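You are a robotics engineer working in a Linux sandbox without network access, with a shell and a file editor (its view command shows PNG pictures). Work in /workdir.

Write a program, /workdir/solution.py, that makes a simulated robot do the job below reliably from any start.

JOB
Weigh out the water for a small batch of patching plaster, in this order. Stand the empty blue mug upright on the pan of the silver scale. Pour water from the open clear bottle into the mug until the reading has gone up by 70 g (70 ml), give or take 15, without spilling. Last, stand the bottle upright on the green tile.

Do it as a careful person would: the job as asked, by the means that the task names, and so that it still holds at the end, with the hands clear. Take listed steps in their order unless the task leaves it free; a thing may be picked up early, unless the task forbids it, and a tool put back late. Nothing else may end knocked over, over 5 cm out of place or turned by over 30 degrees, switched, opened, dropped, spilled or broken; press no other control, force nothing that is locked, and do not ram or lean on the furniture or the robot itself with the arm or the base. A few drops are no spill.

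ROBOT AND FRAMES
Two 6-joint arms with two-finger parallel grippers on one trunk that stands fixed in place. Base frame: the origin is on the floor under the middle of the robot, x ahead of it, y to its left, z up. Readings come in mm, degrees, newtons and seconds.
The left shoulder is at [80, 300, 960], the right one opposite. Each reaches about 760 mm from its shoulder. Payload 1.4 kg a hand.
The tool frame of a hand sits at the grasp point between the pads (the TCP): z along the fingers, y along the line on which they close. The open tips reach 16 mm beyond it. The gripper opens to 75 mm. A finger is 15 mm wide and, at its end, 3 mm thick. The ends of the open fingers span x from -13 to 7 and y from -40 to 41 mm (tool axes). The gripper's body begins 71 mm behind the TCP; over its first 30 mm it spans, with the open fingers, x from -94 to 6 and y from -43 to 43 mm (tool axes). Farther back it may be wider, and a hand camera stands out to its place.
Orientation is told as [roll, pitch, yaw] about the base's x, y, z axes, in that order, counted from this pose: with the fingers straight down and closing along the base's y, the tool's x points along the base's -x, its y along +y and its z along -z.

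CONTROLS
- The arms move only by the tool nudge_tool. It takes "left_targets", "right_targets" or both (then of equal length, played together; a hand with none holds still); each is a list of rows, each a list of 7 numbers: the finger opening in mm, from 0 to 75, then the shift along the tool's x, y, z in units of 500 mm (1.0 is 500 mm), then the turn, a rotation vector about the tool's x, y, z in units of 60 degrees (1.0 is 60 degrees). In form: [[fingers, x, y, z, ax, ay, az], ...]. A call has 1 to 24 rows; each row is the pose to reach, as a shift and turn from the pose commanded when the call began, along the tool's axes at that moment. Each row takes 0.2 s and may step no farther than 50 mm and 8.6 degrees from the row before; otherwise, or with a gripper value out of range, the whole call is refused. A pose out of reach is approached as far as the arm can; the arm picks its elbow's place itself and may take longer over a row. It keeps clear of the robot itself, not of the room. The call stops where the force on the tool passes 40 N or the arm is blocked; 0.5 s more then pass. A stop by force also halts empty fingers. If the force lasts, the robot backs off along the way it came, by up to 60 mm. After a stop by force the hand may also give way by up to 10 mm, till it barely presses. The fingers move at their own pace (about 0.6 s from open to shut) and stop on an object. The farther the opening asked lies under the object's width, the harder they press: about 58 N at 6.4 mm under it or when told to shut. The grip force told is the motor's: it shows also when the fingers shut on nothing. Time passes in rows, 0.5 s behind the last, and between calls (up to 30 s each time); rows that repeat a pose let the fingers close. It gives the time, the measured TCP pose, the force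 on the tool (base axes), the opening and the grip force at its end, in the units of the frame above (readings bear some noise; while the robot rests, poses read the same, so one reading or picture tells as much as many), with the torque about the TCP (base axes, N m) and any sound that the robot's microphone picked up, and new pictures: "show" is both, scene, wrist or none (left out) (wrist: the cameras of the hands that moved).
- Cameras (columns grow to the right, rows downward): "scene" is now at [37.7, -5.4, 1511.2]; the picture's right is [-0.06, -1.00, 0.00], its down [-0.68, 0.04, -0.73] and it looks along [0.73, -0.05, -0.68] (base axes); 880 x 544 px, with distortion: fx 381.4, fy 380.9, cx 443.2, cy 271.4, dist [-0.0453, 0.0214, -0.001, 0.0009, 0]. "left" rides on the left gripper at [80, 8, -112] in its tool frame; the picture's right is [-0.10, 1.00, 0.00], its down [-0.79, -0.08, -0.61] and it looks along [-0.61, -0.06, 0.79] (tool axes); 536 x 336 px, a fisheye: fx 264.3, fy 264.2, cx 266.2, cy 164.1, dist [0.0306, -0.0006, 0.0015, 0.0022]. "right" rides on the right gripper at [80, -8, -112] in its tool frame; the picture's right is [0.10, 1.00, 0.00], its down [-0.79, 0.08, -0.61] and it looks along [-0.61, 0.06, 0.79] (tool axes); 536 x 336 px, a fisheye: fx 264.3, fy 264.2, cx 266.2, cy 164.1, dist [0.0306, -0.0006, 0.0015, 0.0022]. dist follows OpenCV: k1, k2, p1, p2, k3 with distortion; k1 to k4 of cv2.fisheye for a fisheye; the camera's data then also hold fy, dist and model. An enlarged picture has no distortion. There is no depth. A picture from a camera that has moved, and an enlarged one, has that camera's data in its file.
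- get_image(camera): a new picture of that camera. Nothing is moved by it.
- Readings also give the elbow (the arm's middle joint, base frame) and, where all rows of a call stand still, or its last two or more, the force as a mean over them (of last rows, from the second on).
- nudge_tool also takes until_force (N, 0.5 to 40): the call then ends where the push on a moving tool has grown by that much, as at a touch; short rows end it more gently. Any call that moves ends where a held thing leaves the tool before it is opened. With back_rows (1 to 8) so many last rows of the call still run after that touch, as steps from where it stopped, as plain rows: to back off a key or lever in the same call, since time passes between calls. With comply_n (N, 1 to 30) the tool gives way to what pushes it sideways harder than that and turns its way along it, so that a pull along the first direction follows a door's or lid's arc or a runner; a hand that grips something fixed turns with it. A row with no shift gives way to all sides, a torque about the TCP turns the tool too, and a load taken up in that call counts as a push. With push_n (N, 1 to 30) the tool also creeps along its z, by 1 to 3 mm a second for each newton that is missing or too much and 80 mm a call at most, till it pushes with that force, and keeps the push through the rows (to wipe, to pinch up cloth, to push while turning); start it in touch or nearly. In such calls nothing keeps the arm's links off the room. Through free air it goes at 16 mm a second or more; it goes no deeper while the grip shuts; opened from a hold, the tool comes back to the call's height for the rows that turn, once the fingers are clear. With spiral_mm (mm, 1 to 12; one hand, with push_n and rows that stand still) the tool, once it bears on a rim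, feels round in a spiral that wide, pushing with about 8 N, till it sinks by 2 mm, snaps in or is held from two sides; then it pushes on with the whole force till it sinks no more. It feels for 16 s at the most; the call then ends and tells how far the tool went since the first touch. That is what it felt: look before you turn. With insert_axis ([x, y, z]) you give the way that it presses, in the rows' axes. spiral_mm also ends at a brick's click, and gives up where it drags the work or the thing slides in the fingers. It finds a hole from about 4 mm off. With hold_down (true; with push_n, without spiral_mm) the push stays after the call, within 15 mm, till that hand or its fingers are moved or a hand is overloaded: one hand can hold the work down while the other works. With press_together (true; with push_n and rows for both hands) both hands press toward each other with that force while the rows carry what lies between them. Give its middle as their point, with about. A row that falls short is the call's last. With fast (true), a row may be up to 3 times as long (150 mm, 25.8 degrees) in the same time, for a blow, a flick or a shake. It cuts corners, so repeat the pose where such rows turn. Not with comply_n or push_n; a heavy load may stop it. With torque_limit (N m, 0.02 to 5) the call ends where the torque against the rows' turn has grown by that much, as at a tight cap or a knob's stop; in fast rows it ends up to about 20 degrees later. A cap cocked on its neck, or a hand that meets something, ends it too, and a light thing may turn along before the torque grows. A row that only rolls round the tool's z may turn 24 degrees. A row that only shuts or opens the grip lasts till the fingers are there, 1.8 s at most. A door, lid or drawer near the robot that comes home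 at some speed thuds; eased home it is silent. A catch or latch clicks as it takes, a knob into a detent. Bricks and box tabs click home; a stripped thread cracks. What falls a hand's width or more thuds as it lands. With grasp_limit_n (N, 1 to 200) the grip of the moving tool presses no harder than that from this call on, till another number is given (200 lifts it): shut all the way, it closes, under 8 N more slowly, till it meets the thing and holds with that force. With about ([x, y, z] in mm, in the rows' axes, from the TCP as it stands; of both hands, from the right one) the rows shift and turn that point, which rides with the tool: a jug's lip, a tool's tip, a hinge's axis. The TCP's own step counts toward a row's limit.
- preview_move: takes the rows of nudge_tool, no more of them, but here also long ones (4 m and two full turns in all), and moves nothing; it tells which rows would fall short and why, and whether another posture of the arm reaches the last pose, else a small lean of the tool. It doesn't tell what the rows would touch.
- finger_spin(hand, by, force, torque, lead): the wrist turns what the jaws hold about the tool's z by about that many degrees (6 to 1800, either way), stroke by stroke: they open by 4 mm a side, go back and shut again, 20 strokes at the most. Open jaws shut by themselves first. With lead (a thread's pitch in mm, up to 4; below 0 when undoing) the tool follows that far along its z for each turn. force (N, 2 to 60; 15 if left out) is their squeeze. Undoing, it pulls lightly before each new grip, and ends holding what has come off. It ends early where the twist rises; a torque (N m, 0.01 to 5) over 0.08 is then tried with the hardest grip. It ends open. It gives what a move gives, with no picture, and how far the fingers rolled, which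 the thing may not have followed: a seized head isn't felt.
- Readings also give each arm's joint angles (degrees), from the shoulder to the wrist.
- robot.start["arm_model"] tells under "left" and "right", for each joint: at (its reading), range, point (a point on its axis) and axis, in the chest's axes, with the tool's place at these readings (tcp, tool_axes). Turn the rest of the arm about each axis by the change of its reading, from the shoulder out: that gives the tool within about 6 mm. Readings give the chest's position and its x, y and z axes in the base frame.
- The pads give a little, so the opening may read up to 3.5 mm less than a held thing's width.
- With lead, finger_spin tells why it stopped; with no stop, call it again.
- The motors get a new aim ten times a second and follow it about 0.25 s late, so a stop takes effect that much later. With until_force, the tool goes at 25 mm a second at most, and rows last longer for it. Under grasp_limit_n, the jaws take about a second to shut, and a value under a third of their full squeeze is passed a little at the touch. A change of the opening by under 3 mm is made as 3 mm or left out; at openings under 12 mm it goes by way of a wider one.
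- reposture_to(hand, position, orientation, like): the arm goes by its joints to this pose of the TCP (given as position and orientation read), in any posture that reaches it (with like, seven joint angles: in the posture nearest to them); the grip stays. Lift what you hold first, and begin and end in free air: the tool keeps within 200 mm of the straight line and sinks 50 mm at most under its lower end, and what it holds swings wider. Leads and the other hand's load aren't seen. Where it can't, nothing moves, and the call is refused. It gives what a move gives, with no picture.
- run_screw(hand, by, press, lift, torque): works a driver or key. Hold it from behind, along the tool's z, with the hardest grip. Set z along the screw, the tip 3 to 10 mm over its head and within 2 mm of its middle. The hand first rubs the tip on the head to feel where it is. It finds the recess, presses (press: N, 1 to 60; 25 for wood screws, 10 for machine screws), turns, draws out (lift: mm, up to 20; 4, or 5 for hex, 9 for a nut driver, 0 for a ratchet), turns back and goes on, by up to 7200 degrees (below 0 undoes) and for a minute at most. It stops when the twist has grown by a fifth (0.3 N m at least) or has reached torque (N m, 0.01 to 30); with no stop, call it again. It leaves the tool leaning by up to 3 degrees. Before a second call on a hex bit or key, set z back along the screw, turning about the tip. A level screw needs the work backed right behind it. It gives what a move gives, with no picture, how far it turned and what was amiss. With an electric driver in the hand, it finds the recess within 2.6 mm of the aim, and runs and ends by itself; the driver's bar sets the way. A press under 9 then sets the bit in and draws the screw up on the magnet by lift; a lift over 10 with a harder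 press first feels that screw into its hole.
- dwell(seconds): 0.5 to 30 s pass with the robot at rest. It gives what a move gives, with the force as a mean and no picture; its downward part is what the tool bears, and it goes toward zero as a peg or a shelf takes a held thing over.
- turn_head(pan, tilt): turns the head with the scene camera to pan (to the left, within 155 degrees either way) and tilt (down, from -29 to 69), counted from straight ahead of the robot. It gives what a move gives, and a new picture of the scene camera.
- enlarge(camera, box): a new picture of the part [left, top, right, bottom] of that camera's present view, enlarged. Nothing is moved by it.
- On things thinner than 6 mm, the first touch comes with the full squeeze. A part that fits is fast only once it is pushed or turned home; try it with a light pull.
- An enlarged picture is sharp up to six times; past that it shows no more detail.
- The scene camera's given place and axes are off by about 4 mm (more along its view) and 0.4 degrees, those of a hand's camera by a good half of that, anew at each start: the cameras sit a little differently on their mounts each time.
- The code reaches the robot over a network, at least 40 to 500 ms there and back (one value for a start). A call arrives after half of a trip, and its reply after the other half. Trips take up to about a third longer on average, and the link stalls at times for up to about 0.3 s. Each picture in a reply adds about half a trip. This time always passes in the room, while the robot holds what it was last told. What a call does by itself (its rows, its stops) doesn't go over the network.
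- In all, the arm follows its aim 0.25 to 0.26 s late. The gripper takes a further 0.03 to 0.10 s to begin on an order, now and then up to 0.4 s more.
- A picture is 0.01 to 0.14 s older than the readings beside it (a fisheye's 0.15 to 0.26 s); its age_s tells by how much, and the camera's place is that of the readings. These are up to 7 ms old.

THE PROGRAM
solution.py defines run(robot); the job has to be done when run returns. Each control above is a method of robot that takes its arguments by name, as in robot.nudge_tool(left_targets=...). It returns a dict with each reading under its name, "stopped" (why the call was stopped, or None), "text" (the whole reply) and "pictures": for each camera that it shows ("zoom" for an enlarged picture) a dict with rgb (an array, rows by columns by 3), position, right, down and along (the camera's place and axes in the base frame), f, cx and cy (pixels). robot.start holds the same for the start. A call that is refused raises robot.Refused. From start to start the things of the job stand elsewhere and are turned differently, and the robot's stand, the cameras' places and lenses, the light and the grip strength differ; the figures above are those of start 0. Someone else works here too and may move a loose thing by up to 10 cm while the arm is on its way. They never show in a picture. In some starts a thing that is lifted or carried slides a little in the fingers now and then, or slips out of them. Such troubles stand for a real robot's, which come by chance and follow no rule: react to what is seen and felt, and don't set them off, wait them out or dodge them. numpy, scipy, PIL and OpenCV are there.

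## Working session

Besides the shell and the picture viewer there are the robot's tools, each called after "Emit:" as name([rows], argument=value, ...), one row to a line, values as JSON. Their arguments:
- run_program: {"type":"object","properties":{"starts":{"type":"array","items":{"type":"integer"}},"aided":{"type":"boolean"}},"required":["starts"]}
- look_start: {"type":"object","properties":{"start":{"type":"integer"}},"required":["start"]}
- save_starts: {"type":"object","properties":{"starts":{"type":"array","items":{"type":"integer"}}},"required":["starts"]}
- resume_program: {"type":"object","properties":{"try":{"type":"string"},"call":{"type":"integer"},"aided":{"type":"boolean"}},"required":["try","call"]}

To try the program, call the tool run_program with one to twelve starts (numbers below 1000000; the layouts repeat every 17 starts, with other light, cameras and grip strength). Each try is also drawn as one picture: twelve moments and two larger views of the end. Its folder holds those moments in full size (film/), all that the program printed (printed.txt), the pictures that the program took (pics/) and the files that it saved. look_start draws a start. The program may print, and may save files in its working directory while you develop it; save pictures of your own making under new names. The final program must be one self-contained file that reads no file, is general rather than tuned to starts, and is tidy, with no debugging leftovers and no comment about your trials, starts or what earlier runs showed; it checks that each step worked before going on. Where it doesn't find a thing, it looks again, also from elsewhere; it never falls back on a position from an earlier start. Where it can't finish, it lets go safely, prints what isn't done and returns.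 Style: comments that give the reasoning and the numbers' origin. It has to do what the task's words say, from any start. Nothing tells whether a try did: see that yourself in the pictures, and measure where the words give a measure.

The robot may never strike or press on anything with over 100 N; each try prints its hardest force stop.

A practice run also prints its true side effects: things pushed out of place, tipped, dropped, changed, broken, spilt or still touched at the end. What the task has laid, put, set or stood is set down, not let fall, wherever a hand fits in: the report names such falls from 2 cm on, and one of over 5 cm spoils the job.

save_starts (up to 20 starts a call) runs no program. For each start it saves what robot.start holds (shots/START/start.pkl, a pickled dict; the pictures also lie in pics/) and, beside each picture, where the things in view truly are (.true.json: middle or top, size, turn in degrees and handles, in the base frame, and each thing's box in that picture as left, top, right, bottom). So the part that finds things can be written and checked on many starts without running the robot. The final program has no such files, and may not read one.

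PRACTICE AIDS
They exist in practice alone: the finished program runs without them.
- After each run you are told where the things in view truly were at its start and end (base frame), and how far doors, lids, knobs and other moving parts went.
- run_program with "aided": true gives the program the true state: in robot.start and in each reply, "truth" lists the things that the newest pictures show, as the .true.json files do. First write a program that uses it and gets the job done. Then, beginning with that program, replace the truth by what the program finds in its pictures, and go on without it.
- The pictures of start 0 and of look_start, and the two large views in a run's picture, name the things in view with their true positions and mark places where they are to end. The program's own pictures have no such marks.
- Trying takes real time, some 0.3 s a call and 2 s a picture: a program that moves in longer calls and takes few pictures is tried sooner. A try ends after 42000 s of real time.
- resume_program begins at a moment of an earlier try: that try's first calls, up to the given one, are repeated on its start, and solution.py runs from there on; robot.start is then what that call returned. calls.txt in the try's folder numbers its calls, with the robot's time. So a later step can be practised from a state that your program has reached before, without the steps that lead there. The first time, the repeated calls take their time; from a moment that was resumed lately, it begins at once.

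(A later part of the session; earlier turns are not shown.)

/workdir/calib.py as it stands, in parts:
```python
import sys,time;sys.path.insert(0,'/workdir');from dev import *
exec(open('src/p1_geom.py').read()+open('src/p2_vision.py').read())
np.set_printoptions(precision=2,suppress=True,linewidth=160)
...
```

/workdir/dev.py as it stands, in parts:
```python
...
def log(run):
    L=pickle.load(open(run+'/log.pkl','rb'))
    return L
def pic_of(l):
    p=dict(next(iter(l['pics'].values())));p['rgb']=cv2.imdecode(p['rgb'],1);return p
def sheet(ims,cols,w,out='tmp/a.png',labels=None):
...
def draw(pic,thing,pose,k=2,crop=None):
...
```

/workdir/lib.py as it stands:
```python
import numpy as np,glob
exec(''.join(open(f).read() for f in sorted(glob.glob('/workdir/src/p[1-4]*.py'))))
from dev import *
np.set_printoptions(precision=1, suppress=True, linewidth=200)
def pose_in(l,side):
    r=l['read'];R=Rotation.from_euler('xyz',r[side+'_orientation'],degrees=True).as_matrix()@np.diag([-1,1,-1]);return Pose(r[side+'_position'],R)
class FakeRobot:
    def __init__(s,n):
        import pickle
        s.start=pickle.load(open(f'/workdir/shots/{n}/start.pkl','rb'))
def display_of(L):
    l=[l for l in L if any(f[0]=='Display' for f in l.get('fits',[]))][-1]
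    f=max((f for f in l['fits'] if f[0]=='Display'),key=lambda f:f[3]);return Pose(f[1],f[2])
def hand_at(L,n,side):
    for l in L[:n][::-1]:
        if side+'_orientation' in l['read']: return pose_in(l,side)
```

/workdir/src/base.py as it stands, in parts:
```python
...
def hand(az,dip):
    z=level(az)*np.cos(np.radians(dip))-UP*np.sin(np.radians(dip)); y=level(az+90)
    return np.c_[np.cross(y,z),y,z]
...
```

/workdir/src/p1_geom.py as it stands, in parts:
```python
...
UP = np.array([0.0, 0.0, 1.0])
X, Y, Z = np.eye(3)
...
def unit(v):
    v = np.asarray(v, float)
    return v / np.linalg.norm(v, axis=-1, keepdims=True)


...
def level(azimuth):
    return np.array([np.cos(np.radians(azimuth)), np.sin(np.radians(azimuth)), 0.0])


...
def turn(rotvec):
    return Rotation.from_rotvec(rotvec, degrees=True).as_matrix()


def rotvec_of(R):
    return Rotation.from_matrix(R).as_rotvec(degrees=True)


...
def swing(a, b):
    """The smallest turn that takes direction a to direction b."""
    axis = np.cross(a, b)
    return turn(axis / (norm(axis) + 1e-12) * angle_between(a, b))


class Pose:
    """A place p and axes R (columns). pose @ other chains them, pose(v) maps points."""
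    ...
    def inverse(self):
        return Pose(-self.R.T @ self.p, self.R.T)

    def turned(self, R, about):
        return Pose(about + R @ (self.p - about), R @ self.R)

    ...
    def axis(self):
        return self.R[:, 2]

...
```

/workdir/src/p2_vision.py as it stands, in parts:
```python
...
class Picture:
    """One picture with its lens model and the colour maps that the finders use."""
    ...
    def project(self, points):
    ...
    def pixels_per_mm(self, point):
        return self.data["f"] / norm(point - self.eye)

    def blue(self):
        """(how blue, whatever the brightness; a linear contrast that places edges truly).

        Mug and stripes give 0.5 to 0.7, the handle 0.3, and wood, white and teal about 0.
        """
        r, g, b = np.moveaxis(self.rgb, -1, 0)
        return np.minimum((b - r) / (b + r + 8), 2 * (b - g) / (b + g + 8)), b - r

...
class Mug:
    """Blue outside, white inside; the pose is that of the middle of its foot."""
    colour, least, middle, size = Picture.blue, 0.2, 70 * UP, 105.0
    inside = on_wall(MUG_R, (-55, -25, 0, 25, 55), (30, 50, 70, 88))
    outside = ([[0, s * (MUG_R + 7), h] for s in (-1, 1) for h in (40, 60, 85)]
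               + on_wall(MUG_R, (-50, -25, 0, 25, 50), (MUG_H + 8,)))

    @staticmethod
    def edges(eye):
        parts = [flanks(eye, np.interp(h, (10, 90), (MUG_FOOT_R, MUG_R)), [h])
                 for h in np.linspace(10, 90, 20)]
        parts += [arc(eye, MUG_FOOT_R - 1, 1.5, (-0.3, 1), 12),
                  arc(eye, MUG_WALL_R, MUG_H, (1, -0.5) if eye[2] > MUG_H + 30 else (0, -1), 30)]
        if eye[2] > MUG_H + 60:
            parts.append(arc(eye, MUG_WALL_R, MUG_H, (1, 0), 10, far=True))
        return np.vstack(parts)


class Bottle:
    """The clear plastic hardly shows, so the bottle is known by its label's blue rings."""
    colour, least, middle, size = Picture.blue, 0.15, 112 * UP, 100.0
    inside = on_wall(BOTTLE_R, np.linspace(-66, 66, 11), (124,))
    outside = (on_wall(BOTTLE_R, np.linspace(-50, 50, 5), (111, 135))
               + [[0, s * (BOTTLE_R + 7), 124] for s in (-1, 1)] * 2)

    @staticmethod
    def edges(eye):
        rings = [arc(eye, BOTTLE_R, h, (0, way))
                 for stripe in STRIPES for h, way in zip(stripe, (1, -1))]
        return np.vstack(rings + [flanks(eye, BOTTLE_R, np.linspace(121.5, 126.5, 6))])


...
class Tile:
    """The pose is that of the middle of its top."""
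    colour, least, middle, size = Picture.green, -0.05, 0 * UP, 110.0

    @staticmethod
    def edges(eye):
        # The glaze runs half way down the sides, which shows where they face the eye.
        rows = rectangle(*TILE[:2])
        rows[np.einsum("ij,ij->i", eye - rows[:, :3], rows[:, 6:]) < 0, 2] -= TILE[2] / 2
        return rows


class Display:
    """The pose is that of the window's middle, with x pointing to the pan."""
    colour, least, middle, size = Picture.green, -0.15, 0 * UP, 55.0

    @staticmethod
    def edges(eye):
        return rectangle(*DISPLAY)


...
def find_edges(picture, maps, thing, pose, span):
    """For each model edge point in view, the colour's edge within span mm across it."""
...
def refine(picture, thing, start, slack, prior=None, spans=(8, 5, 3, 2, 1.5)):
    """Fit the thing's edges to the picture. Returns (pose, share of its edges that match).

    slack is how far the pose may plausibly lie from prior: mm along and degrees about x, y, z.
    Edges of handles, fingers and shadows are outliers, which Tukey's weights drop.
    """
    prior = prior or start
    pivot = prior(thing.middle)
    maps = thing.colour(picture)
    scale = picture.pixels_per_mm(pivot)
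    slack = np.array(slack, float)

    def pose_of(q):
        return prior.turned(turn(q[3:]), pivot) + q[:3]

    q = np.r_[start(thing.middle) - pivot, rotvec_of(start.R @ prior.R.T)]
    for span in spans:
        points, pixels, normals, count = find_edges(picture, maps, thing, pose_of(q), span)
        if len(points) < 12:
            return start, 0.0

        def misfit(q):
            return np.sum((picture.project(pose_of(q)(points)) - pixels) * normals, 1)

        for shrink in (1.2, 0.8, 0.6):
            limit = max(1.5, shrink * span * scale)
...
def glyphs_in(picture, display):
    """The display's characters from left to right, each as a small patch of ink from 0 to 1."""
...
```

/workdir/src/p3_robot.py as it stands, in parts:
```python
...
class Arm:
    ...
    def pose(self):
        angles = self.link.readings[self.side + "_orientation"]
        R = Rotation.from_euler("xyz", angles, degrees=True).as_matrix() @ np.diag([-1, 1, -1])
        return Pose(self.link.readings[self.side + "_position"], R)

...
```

View /workdir/tmp/a.png

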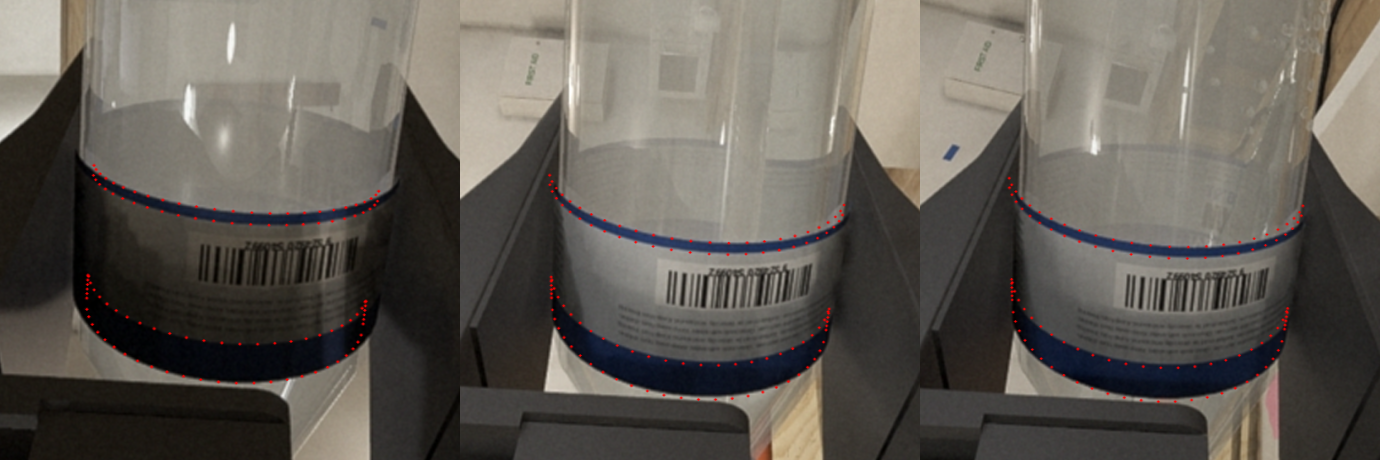

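```bash
cd /workdir && rm -f tmp/a.png; python - <<'E'
from lib import *
L=log('runs/006_start0')
def canon(h):
    u=h.axis;x=unit(Z-(Z@u)*u);return Pose(h.p,np.column_stack([x,np.cross(u,x),u]))
f=L[77]['fits'][-1];h0=canon(hand_at(L,78,'right').inverse()@Pose(f[1],f[2]))
h0.p[1]-=h0(UP*96)[1]
ims=[]
for n in (78,82,178):
    l=L[n-1];p=Picture(pic_of(l));hand=hand_at(L,n,'right');pose=hand@h0
    im=draw(p,Bottle,pose,k=2,crop=42);ims.append(im)
    print(p.pixels_per_mm(pose(Bottle.middle)),p.rgb.shape,p.data['f'])
for n in (178,):
    l=L[n-1];p=Picture(pic_of(l));hand=hand_at(L,n,'right');pose=hand@h0
    a,b=p.blue();c=p.project(pose([-32.5,0,112])).astype(int)
    print(np.round(b[c[1]-45:c[1]+45:1,c[0]]).astype(int));print(np.round(100*a[c[1]-45:c[1]+45:1,c[0]]).astype(int))
sheet(ims,3,480)
E
```

```text
2.77837898685688 (536, 536, 3) 390.1
2.812030822914959 (536, 536, 3) 395.1
2.6847227873386177 (536, 536, 3) 377.1
[ -6   3  17  34  48  54  52  42  25   8  -4  -8  -9 -10 -10 -10 -11 -12 -12 -12 -12 -12 -12 -12 -11  -9  -9  -9 -11 -11 -11 -11 -11 -11 -11 -12 -12 -11 -12 -12 -13 -14 -13 -11  -8  -6  -7  -6  -6
  -6  -7  -6  -4  -5  -5  -7  -6  -6  -5  -4  -5  -5  -5  -4  -5  -5  -6  -4  -5  -5  -3  -1   4  13  22  27  27  24  21  20  20  21  20  21  21  20  20  21  21  20]
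[-2  1  8 22 36 40 38 29 13  3 -1 -3 -4 -5 -5 -5 -5 -5 -5 -5 -5 -6 -8 -8 -6 -5 -5 -5 -6 -6 -5 -5 -5 -5 -4 -4 -5 -5 -6 -6 -6 -6 -6 -5 -4 -4 -4 -4 -4 -3 -4 -4 -3 -3 -3 -4 -5 -5 -4 -4 -5 -5 -3 -3 -4 -4
 -4 -3 -4 -5 -3 -2  2 11 26 37 39 38 35 35 37 39 38 38 38 39 38 41 40 35]
```

View /workdir/tmp/a.png

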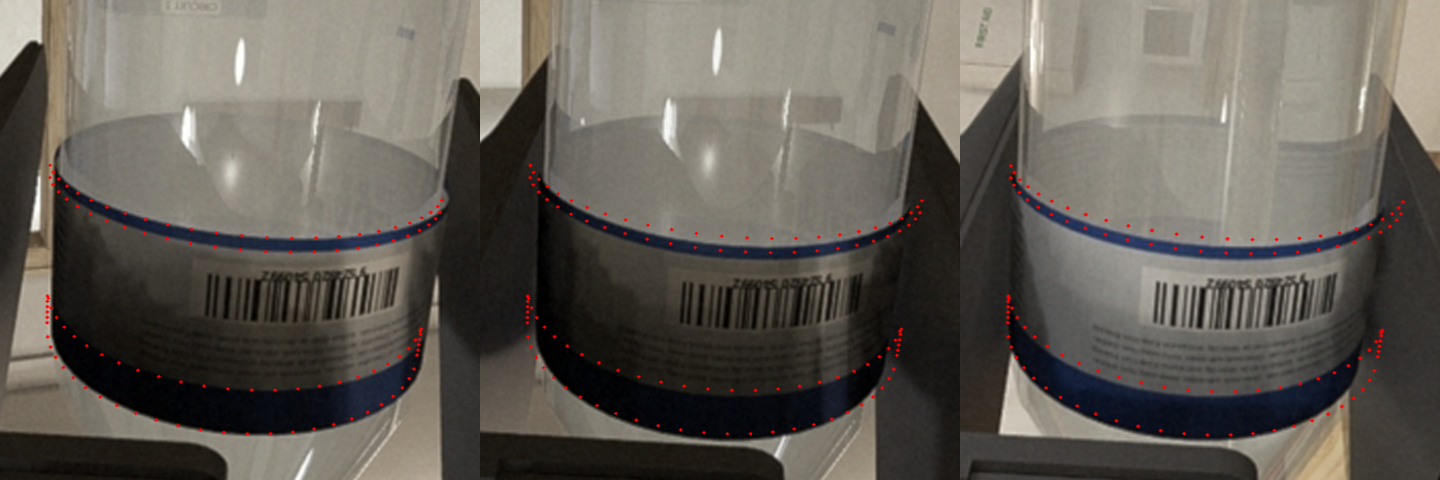

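```bash
cd /workdir && rm -f tmp/a.png; python - <<'E'
s=open('src/p2_vision.py').read()
s=s.replace("""    slack is how far the pose may plausibly lie from prior: mm along and degrees about x, y, z.
""","""    slack is how far the pose may plausibly lie from prior: mm along and degrees about its axes.
""")
s=s.replace("""    pivot = prior(thing.middle)
    maps = thing.colour(picture)
    scale = picture.pixels_per_mm(pivot)
    slack = np.array(slack, float)

    def pose_of(q):
        return prior.turned(turn(q[3:]), pivot) + q[:3]

    q = np.r_[start(thing.middle) - pivot, rotvec_of(start.R @ prior.R.T)]
""","""    maps = thing.colour(picture)
    scale = picture.pixels_per_mm(prior(thing.middle))
    slack = np.array([*slack, thing.spin], float)

    def pose_of(q):
        return prior @ (Pose(q[:3]).turned(turn(q[3:]), q[:3] + thing.middle))

    offset = prior.inverse() @ start
    q = np.r_[offset(thing.middle) - thing.middle, rotvec_of(offset.R)]
""")
s=s.replace("colour, least, middle, size = Picture.blue, 0.2, 70 * UP, 105.0","colour, least, middle, size, spin = Picture.blue, 0.2, 70 * UP, 105.0, 0.01")
s=s.replace("colour, least, middle, size = Picture.blue, 0.15, 112 * UP, 100.0","colour, least, middle, size, spin = Picture.blue, 0.15, 112 * UP, 100.0, 0.01")
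s=s.replace("colour, least, middle, size = Picture.green, -0.05, 0 * UP, 110.0","colour, least, middle, size, spin = Picture.green, -0.05, 0 * UP, 110.0, 10.0")
s=s.replace("colour, least, middle, size = Picture.green, -0.15, 0 * UP, 55.0","colour, least, middle, size, spin = Picture.green, -0.15, 0 * UP, 55.0, 10.0")
open('src/p2_vision.py','w').write(s)
E
python - <<'E'
from lib import *
L=log('runs/006_start0')
def dented(d,b,w):
    class B(Bottle):
        @staticmethod
        def edges(eye):
            r=Bottle.edges(eye);k=d/32.5*np.exp(-((r[:,2]-90)/w)**2);r[:,0]*=1+b*k;r[:,1]*=1-k;return r
    return B
def canon(h):
    u=h.axis;x=unit(Z-(Z@u)*u);return Pose(h.p,np.column_stack([x,np.cross(u,x),u]))
f=L[77]['fits'][-1];h0=canon(hand_at(L,78,'right').inverse()@Pose(f[1],f[2]))
h0.p[1]-=h0(UP*96)[1]
print(h0(UP*112),h0.axis*57.3,h0(UP*192))
for par in ((0,0,40),(3.3,0.5,40),(3.3,1,40),(3.3,0,40),(3.3,.5,55),(3.3,1,55),(3.3,1,30)):
  print(par)
  for sl in ((4,3,20,3,6),):
   for n in (82,93,143,178,217):
    l=L[n-1];p=Picture(pic_of(l));hand=hand_at(L,n,'right');pose=hand@h0
    B=dented(*par);q,s=refine(p,B,pose,sl)
    h=h0.inverse()@hand.inverse()@q
    pts,pix,nrm,c=find_edges(p,B.colour(p),B,q,1.5);e=np.sum((p.project(q(pts))-pix)*nrm,1)
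    print('  ',n,'q %.2f'%s,'med %.2f'%np.median(abs(e)),h(UP*90)-UP*90,rotvec_of(h.R),'lip',h(UP*192)-UP*192)
E
```

```text
[-17.4   0.1  -9.7] [-53.7   0.3 -19.9] [-92.4   0.5 -37.5]
(0, 0, 40)
   82 q 0.53 med 0.45 [-3.1 -0.4 -1.8] [0.2 3.1 0. ] lip [ 2.4 -0.7 -2. ]
   93 q 0.62 med 0.45 [-2.9 -1.3 -1.7] [ 1.   3.4 -0. ] lip [ 3.1 -3.1 -1.9]
   143 q 0.62 med 0.70 [-3.5 -1.  -3. ] [-0.2  4.2  0. ] lip [ 4.  -0.7 -3.2]
   178 q 0.63 med 0.63 [-3.7 -1.  -2.5] [-0.5  3.8  0. ] lip [ 3.1 -0.1 -2.7]
   217 q 0.61 med 0.60 [-3.8 -1.  -2.6] [-0.  4.  0.] lip [ 3.3 -1.  -2.9]
(3.3, 0.5, 40)
   82 q 0.67 med 0.44 [ 5.2 -0.1  4.5] [ 0.2 -3.  -0. ] lip [-0.1 -0.4  4.4]
   93 q 0.74 med 0.41 [ 4.9 -0.8  4.3] [ 0.1 -2.8 -0. ] lip [ 0.  -0.9  4.2]
   143 q 0.79 med 0.42 [ 5.  -0.8  3.7] [-0.  -2.5 -0. ] lip [ 0.5 -0.8  3.6]
   178 q 0.79 med 0.36 [ 4.6 -1.1  3.9] [ 0.1 -2.5 -0. ] lip [ 0.1 -1.2  3.8]
   217 q 0.79 med 0.59 [ 5.1 -0.7  4.2] [ 0.  -2.9 -0. ] lip [-0.1 -0.7  4.1]
(3.3, 1, 40)
   82 q 0.66 med 0.29 [ 6.  -0.   4.8] [ 0.2 -3.9 -0. ] lip [-0.8 -0.3  4.5]
   93 q 0.74 med 0.42 [ 5.8 -0.8  4.6] [ 0.  -3.7 -0. ] lip [-0.7 -0.8  4.4]
   143 q 0.79 med 0.43 [ 5.8 -0.9  3.8] [-0.1 -3.3 -0. ] lip [-0.2 -0.7  3.7]
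   178 q 0.80 med 0.36 [ 5.2 -1.1  3.9] [ 0.1 -3.2 -0. ] lip [-0.6 -1.3  3.8]
   217 q 0.79 med 0.40 [ 5.8 -0.7  4.4] [ 0.  -3.7 -0. ] lip [-0.8 -0.7  4.2]
(3.3, 0, 40)
   82 q 0.67 med 0.38 [ 4.7 -0.   4.6] [ 0.2 -2.4 -0. ] lip [ 0.4 -0.5  4.5]
   93 q 0.73 med 0.39 [ 4.  -0.8  4. ] [ 0.1 -1.8 -0. ] lip [ 0.8 -1.   4. ]
   143 q 0.80 med 0.41 [ 4.4 -0.8  3.6] [ 0.  -1.7 -0. ] lip [ 1.3 -0.9  3.6]
   178 q 0.80 med 0.35 [ 4.  -1.1  3.9] [ 0.1 -1.8 -0. ] lip [ 0.8 -1.3  3.8]
   217 q 0.80 med 0.57 [ 4.1 -0.6  3.9] [ 0.  -1.9 -0. ] lip [ 0.8 -0.7  3.8]
(3.3, 0.5, 55)
   82 q 0.70 med 0.24 [7.  0.1 6. ] [ 0.  -4.4 -0. ] lip [-0.8  0.1  5.7]
   93 q 0.79 med 0.44 [ 6.4 -0.7  5.6] [ 0.  -4.2 -0. ] lip [-1.1 -0.7  5.3]
   143 q 0.77 med 0.41 [ 4.7 -0.9  3.5] [ 0.  -2.6 -0. ] lip [ 0.1 -0.9  3.4]
   178 q 0.78 med 0.41 [ 4.1 -1.2  3.6] [ 0.1 -2.5 -0. ] lip [-0.4 -1.4  3.5]
   217 q 0.78 med 0.57 [ 4.5 -0.8  3.9] [-0.1 -2.9 -0. ] lip [-0.6 -0.6  3.7]
(3.3, 1, 55)
   82 q 0.70 med 0.28 [8.7 0.1 6.8] [ 0.2 -5.6 -0. ] lip [-1.2 -0.1  6.3]
   93 q 0.76 med 0.49 [ 8.3 -0.7  6.6] [ 0.1 -5.4 -0. ] lip [-1.4 -0.8  6.1]
   143 q 0.76 med 0.48 [ 7.7 -0.8  5.3] [-0.  -4.6 -0. ] lip [-0.5 -0.7  4.9]
   178 q 0.75 med 0.40 [ 6.8 -1.1  5.2] [ 0.2 -4.4 -0. ] lip [-1.  -1.4  4.9]
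   217 q 0.76 med 0.39 [ 7.3 -0.7  5.5] [-0.  -4.8 -0. ] lip [-1.2 -0.7  5.2]
(3.3, 1, 30)
   82 q 0.65 med 0.62 [ 3.3 -0.2  2.9] [ 0.1 -2.6  0. ] lip [-1.3 -0.4  2.8]
   93 q 0.69 med 0.62 [ 3.9 -1.1  3.3] [ 0.5 -2.8  0. ] lip [-1.1 -2.   3.2]
   143 q 0.79 med 0.70 [ 6.5 -0.7  4.6] [-0. -4. -0.] lip [-0.6 -0.7  4.4]
   178 q 0.78 med 0.63 [ 5.9 -1.   4.8] [ 0. -4. -0.] lip [-1.1 -1.   4.5]
   217 q 0.72 med 0.56 [ 4.6 -1.   3.7] [ 0.6 -3.2  0. ] lip [-1.1 -2.   3.5]
```

```bash
cd /workdir && rm -f tmp/a.png; python - <<'E'
from lib import *
L=log('runs/006_start0')
def canon(h):
    u=h.axis;x=unit(Z-(Z@u)*u);return Pose(h.p,np.column_stack([x,np.cross(u,x),u]))
f=L[77]['fits'][-1];h0=canon(hand_at(L,78,'right').inverse()@Pose(f[1],f[2]))
h0.p[1]-=h0(UP*96)[1]
f=L[85]['fits'][-1];m0=Pose(f[1],f[2])
ims=[]
for n in (85,86,92,115,142,177,216):
    l=L[n-1];p=Picture(pic_of(l));hand=hand_at(L,n,'right');b=hand@h0
    T=l['truth'];tm=np.array(T['mug']['centre'])-19*level(T['mug']['yaw']);tb=np.array(T['water bottle']['centre'])
    print(n,'bottle err',b(UP*96)-tb,'rel err with first look',(b(UP*96)-m0(UP*47.5))-(tb-tm))
    for sl in ((15,15,15,1.5,1.5),(15,15,5,1.5,1.5)):
        q,s=refine(p,Mug,m0,sl)
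        print('    q %.2f'%s,q.p,q.axis[:2]*57.3,'rel err',(b(UP*96)-q(UP*47.5))-(tb-tm), 'rel err (mug frame)',swing(UP,q.axis).T@(b(UP*96)-q(UP*47.5))-(tb-tm))
    if n!=86: ims.append(draw(p,Mug,q,k=1))
sheet(ims,3,460)
E
```

```text
85 bottle err [ 0.6  4.6 11.6] rel err with first look [-3.5 -0.  -2.1]
    q 0.00 [592.9  54.1 926.2] [-0.4 -0.8] rel err [-3.5 -0.  -2.1] rel err (mug frame) [-2.4  2.4 -1.2]
    q 0.00 [592.9  54.1 926.2] [-0.4 -0.8] rel err [-3.5 -0.  -2.1] rel err (mug frame) [-2.4  2.4 -1.2]
86 bottle err [ 0.6  4.6 11.6] rel err with first look [-3.5 -0.  -2.1]
    q 0.56 [595.4  54.6 925.5] [-1.3 -0.6] rel err [-5.2 -0.8 -1.4] rel err (mug frame) [-1.3  1.  -1.7]
    q 0.54 [595.5  54.8 925.3] [-1.3 -0.5] rel err [-5.4 -1.  -1.1] rel err (mug frame) [-1.5  0.4 -1.6]
92 bottle err [-4.2  5.1 14.1] rel err with first look [-8.3  0.4  0.4]
    q 0.66 [589.5  60.4 926.6] [-1.5  0.2] rel err [-3.9 -6.7  0.1] rel err (mug frame) [-1.6 -7.  -1.9]
    q 0.66 [589.5  60.4 926.6] [-1.5  0.2] rel err [-3.9 -6.7  0.1] rel err (mug frame) [-1.6 -7.  -1.9]
115 bottle err [-5.5  4.4 11.7] rel err with first look [-9.6 -0.3 -1.9]
    q 0.73 [589.7  60.1 924.6] [-1.5  0.6] rel err [-5.4 -7.5 -0.3] rel err (mug frame) [-3.  -8.4 -3. ]
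    q 0.70 [589.7  60.1 924.7] [-1.5  0.5] rel err [-5.4 -7.4 -0.4] rel err (mug frame) [-3.  -8.2 -2.9]
142 bottle err [-6.   4.2 12.1] rel err with first look [-10.   -0.4  -1.6]
    q 0.52 [588.7  61.4 924.1] [-0.8  0.3] rel err [-5.5 -8.7  0.4] rel err (mug frame) [-4.1 -9.1 -0.9]
    q 0.53 [588.7  61.2 924.3] [-0.8  0.2] rel err [-5.4 -8.4  0.3] rel err (mug frame) [-4.  -8.8 -1. ]
177 bottle err [-7.4  4.9 10.6] rel err with first look [-11.4   0.2  -3.1]
    q 0.30 [587.3  60.4 925.8] [-0.6 -0.6] rel err [-5.7 -6.4 -2.7] rel err (mug frame) [-4.6 -5.3 -2.4]
    q 0.30 [587.2  60.2 925.9] [-0.6 -0.6] rel err [-5.6 -6.2 -2.9] rel err (mug frame) [-4.6 -5.1 -2.6]
216 bottle err [-7.4  4.7 10.6] rel err with first look [-11.5  -0.   -3.1]
    q 0.44 [588.6  68.6 916.3] [-0.6 -1.3] rel err [ -7.  -14.1   6.7] rel err (mug frame) [ -5.5 -11.    8.3]
    q 0.42 [587.7  65.3 920.5] [-0.8 -2.2] rel err [ -6.  -10.    2.7] rel err (mug frame) [-4.  -4.9  5.4]
```

View /workdir/tmp/a.png

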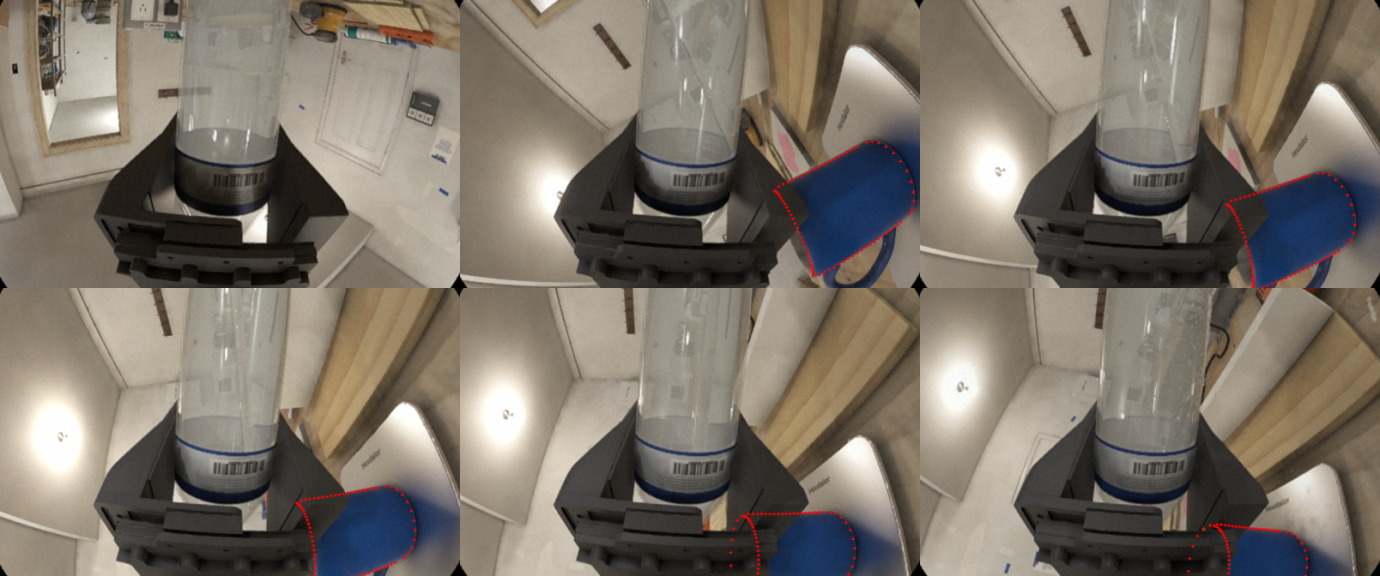

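```bash
cd /workdir && rm -f tmp/a.png; python - <<'E'
from lib import *
L=log('runs/006_start0')
ims=[]
l=L[85];f=l['fits'][-1];ims.append(draw(Picture(pic_of(l)),Mug,Pose(f[1],f[2]),k=1))
for n in (233,246):
    ims.append(pic_of(L[n-1])['rgb'][:,150:730])
sheet(ims,3,460)
m=FakeRobot(0).start['arm_model']['right'];print(m['range'])
print(L[85]['read']['text'][:600])
E
```

```text
[[-148.0, 173.0], [-88.0, 118.0], [0.0, 0.0], [2.0, 175.0], [-88.0, 88.0], [2.0, 178.0], [-118.0, 118.0]]
1.25 times; it has an f, cx and cy of its own
```

View /workdir/tmp/a.png

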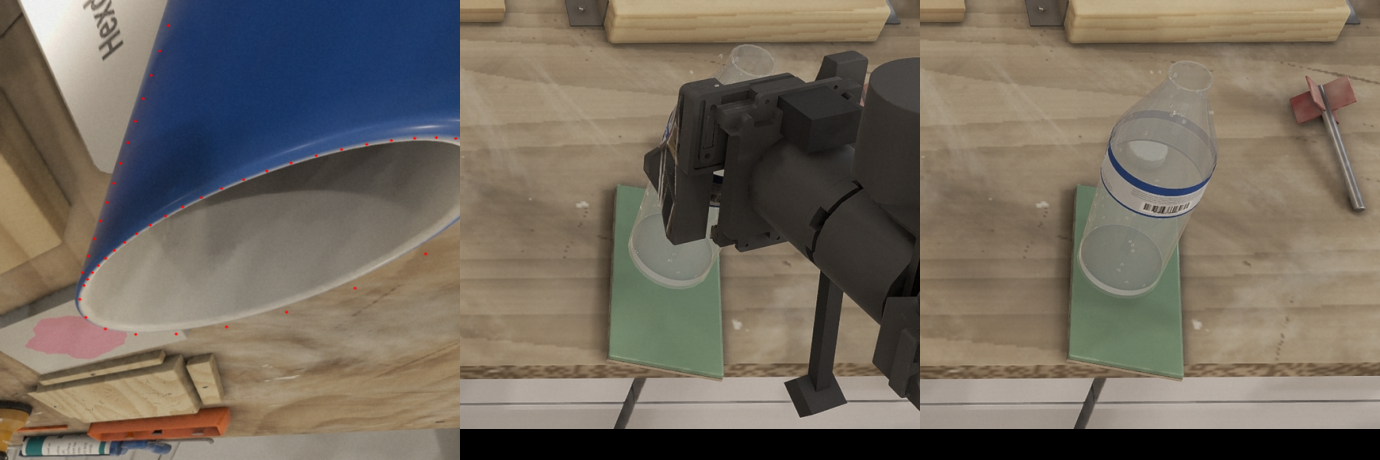

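```bash
cd /workdir && python - <<'E'
from lib import *
L=log('runs/006_start0')
disp=display_of(L)
vals=[300]*30+[303,310,322,327,330,338,348,362,368,371,378,385,396,401,402,406,410,415,416,414]
P=[]
for l in L[87:228]:
    if not l['pics']: continue
    p=Picture(pic_of(l))
    if l['name']=='enlarge' and not l.get('fits') and p.pixels_per_mm(disp.p)>2.5 and l['truth']['water bottle']['tilt']>=72: P.append(p)
print(len(P),len(vals),P[0].pixels_per_mm(disp.p))
T={}
for p,v in zip(P,vals):
    g=glyphs_in(p,disp)
    if len(g)!=4: print('bad',v,len(g));continue
    for c,x in zip(str(v)+'g',g): T.setdefault(c,[]).append(x)
M={c:np.mean(T[c],0) for c in sorted(T)}
for c,m in M.items(): print('    "%s": "%s",'%(c,''.join(str(int(round(9*v))) for v in m.ravel())))
def cc(a,b): return np.corrcoef(a.ravel(),b.ravel())[0,1]
for c in M:
    print(c,len(T[c]),'own min %.2f'%min(cc(x,M[c]) for x in T[c]),'other max %.2f %s'%max((cc(x,M[d]),d) for x in T[c] for d in M if d!=c))
E
```

```text
50 50 5.936150631964124
    "0": "0378730288588359403956920286782028678202866820286594038528857820488840",
    "1": "0378400588950063594000059400005940000594000059400005940044797437888885",
    "2": "1488851498689457303960000495000388200488300498300397200079766647888886",
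    "3": "1478741487688456203860001485004785100478720000386661028768757851588851",
    "4": "0004861002897100677710384771175177147217717755885777888700017710001761",
    "5": "5888884695443268300007856630799898445214860000277651038679758842688741",
    "6": "0378851288679459402327823310798898279514957820286693038638857840378741",
    "7": "7888886555569700005930003861001782000496000178300029810004961000485000",
    "8": "1588851597469569303965951495169896148746848820287882028769636861588851",
    "9": "1689830696588288104958810396784169648988960243485341059459769711588620",
    "g": "1587475486368668202867710286681028658515862788686012128648525841588851",
0 67 own min 0.99 other max 0.73 6
1 7 own min 0.99 other max 0.40 2
2 5 own min 0.99 other max 0.59 3
3 46 own min 0.99 other max 0.70 8
4 9 own min 1.00 other max 0.17 6
5 2 own min 1.00 other max 0.70 6
6 5 own min 0.99 other max 0.74 8
7 3 own min 1.00 other max 0.52 2
8 5 own min 0.99 other max 0.75 6
9 1 own min 1.00 other max 0.69 0
g 50 own min 0.98 other max 0.70 9
```

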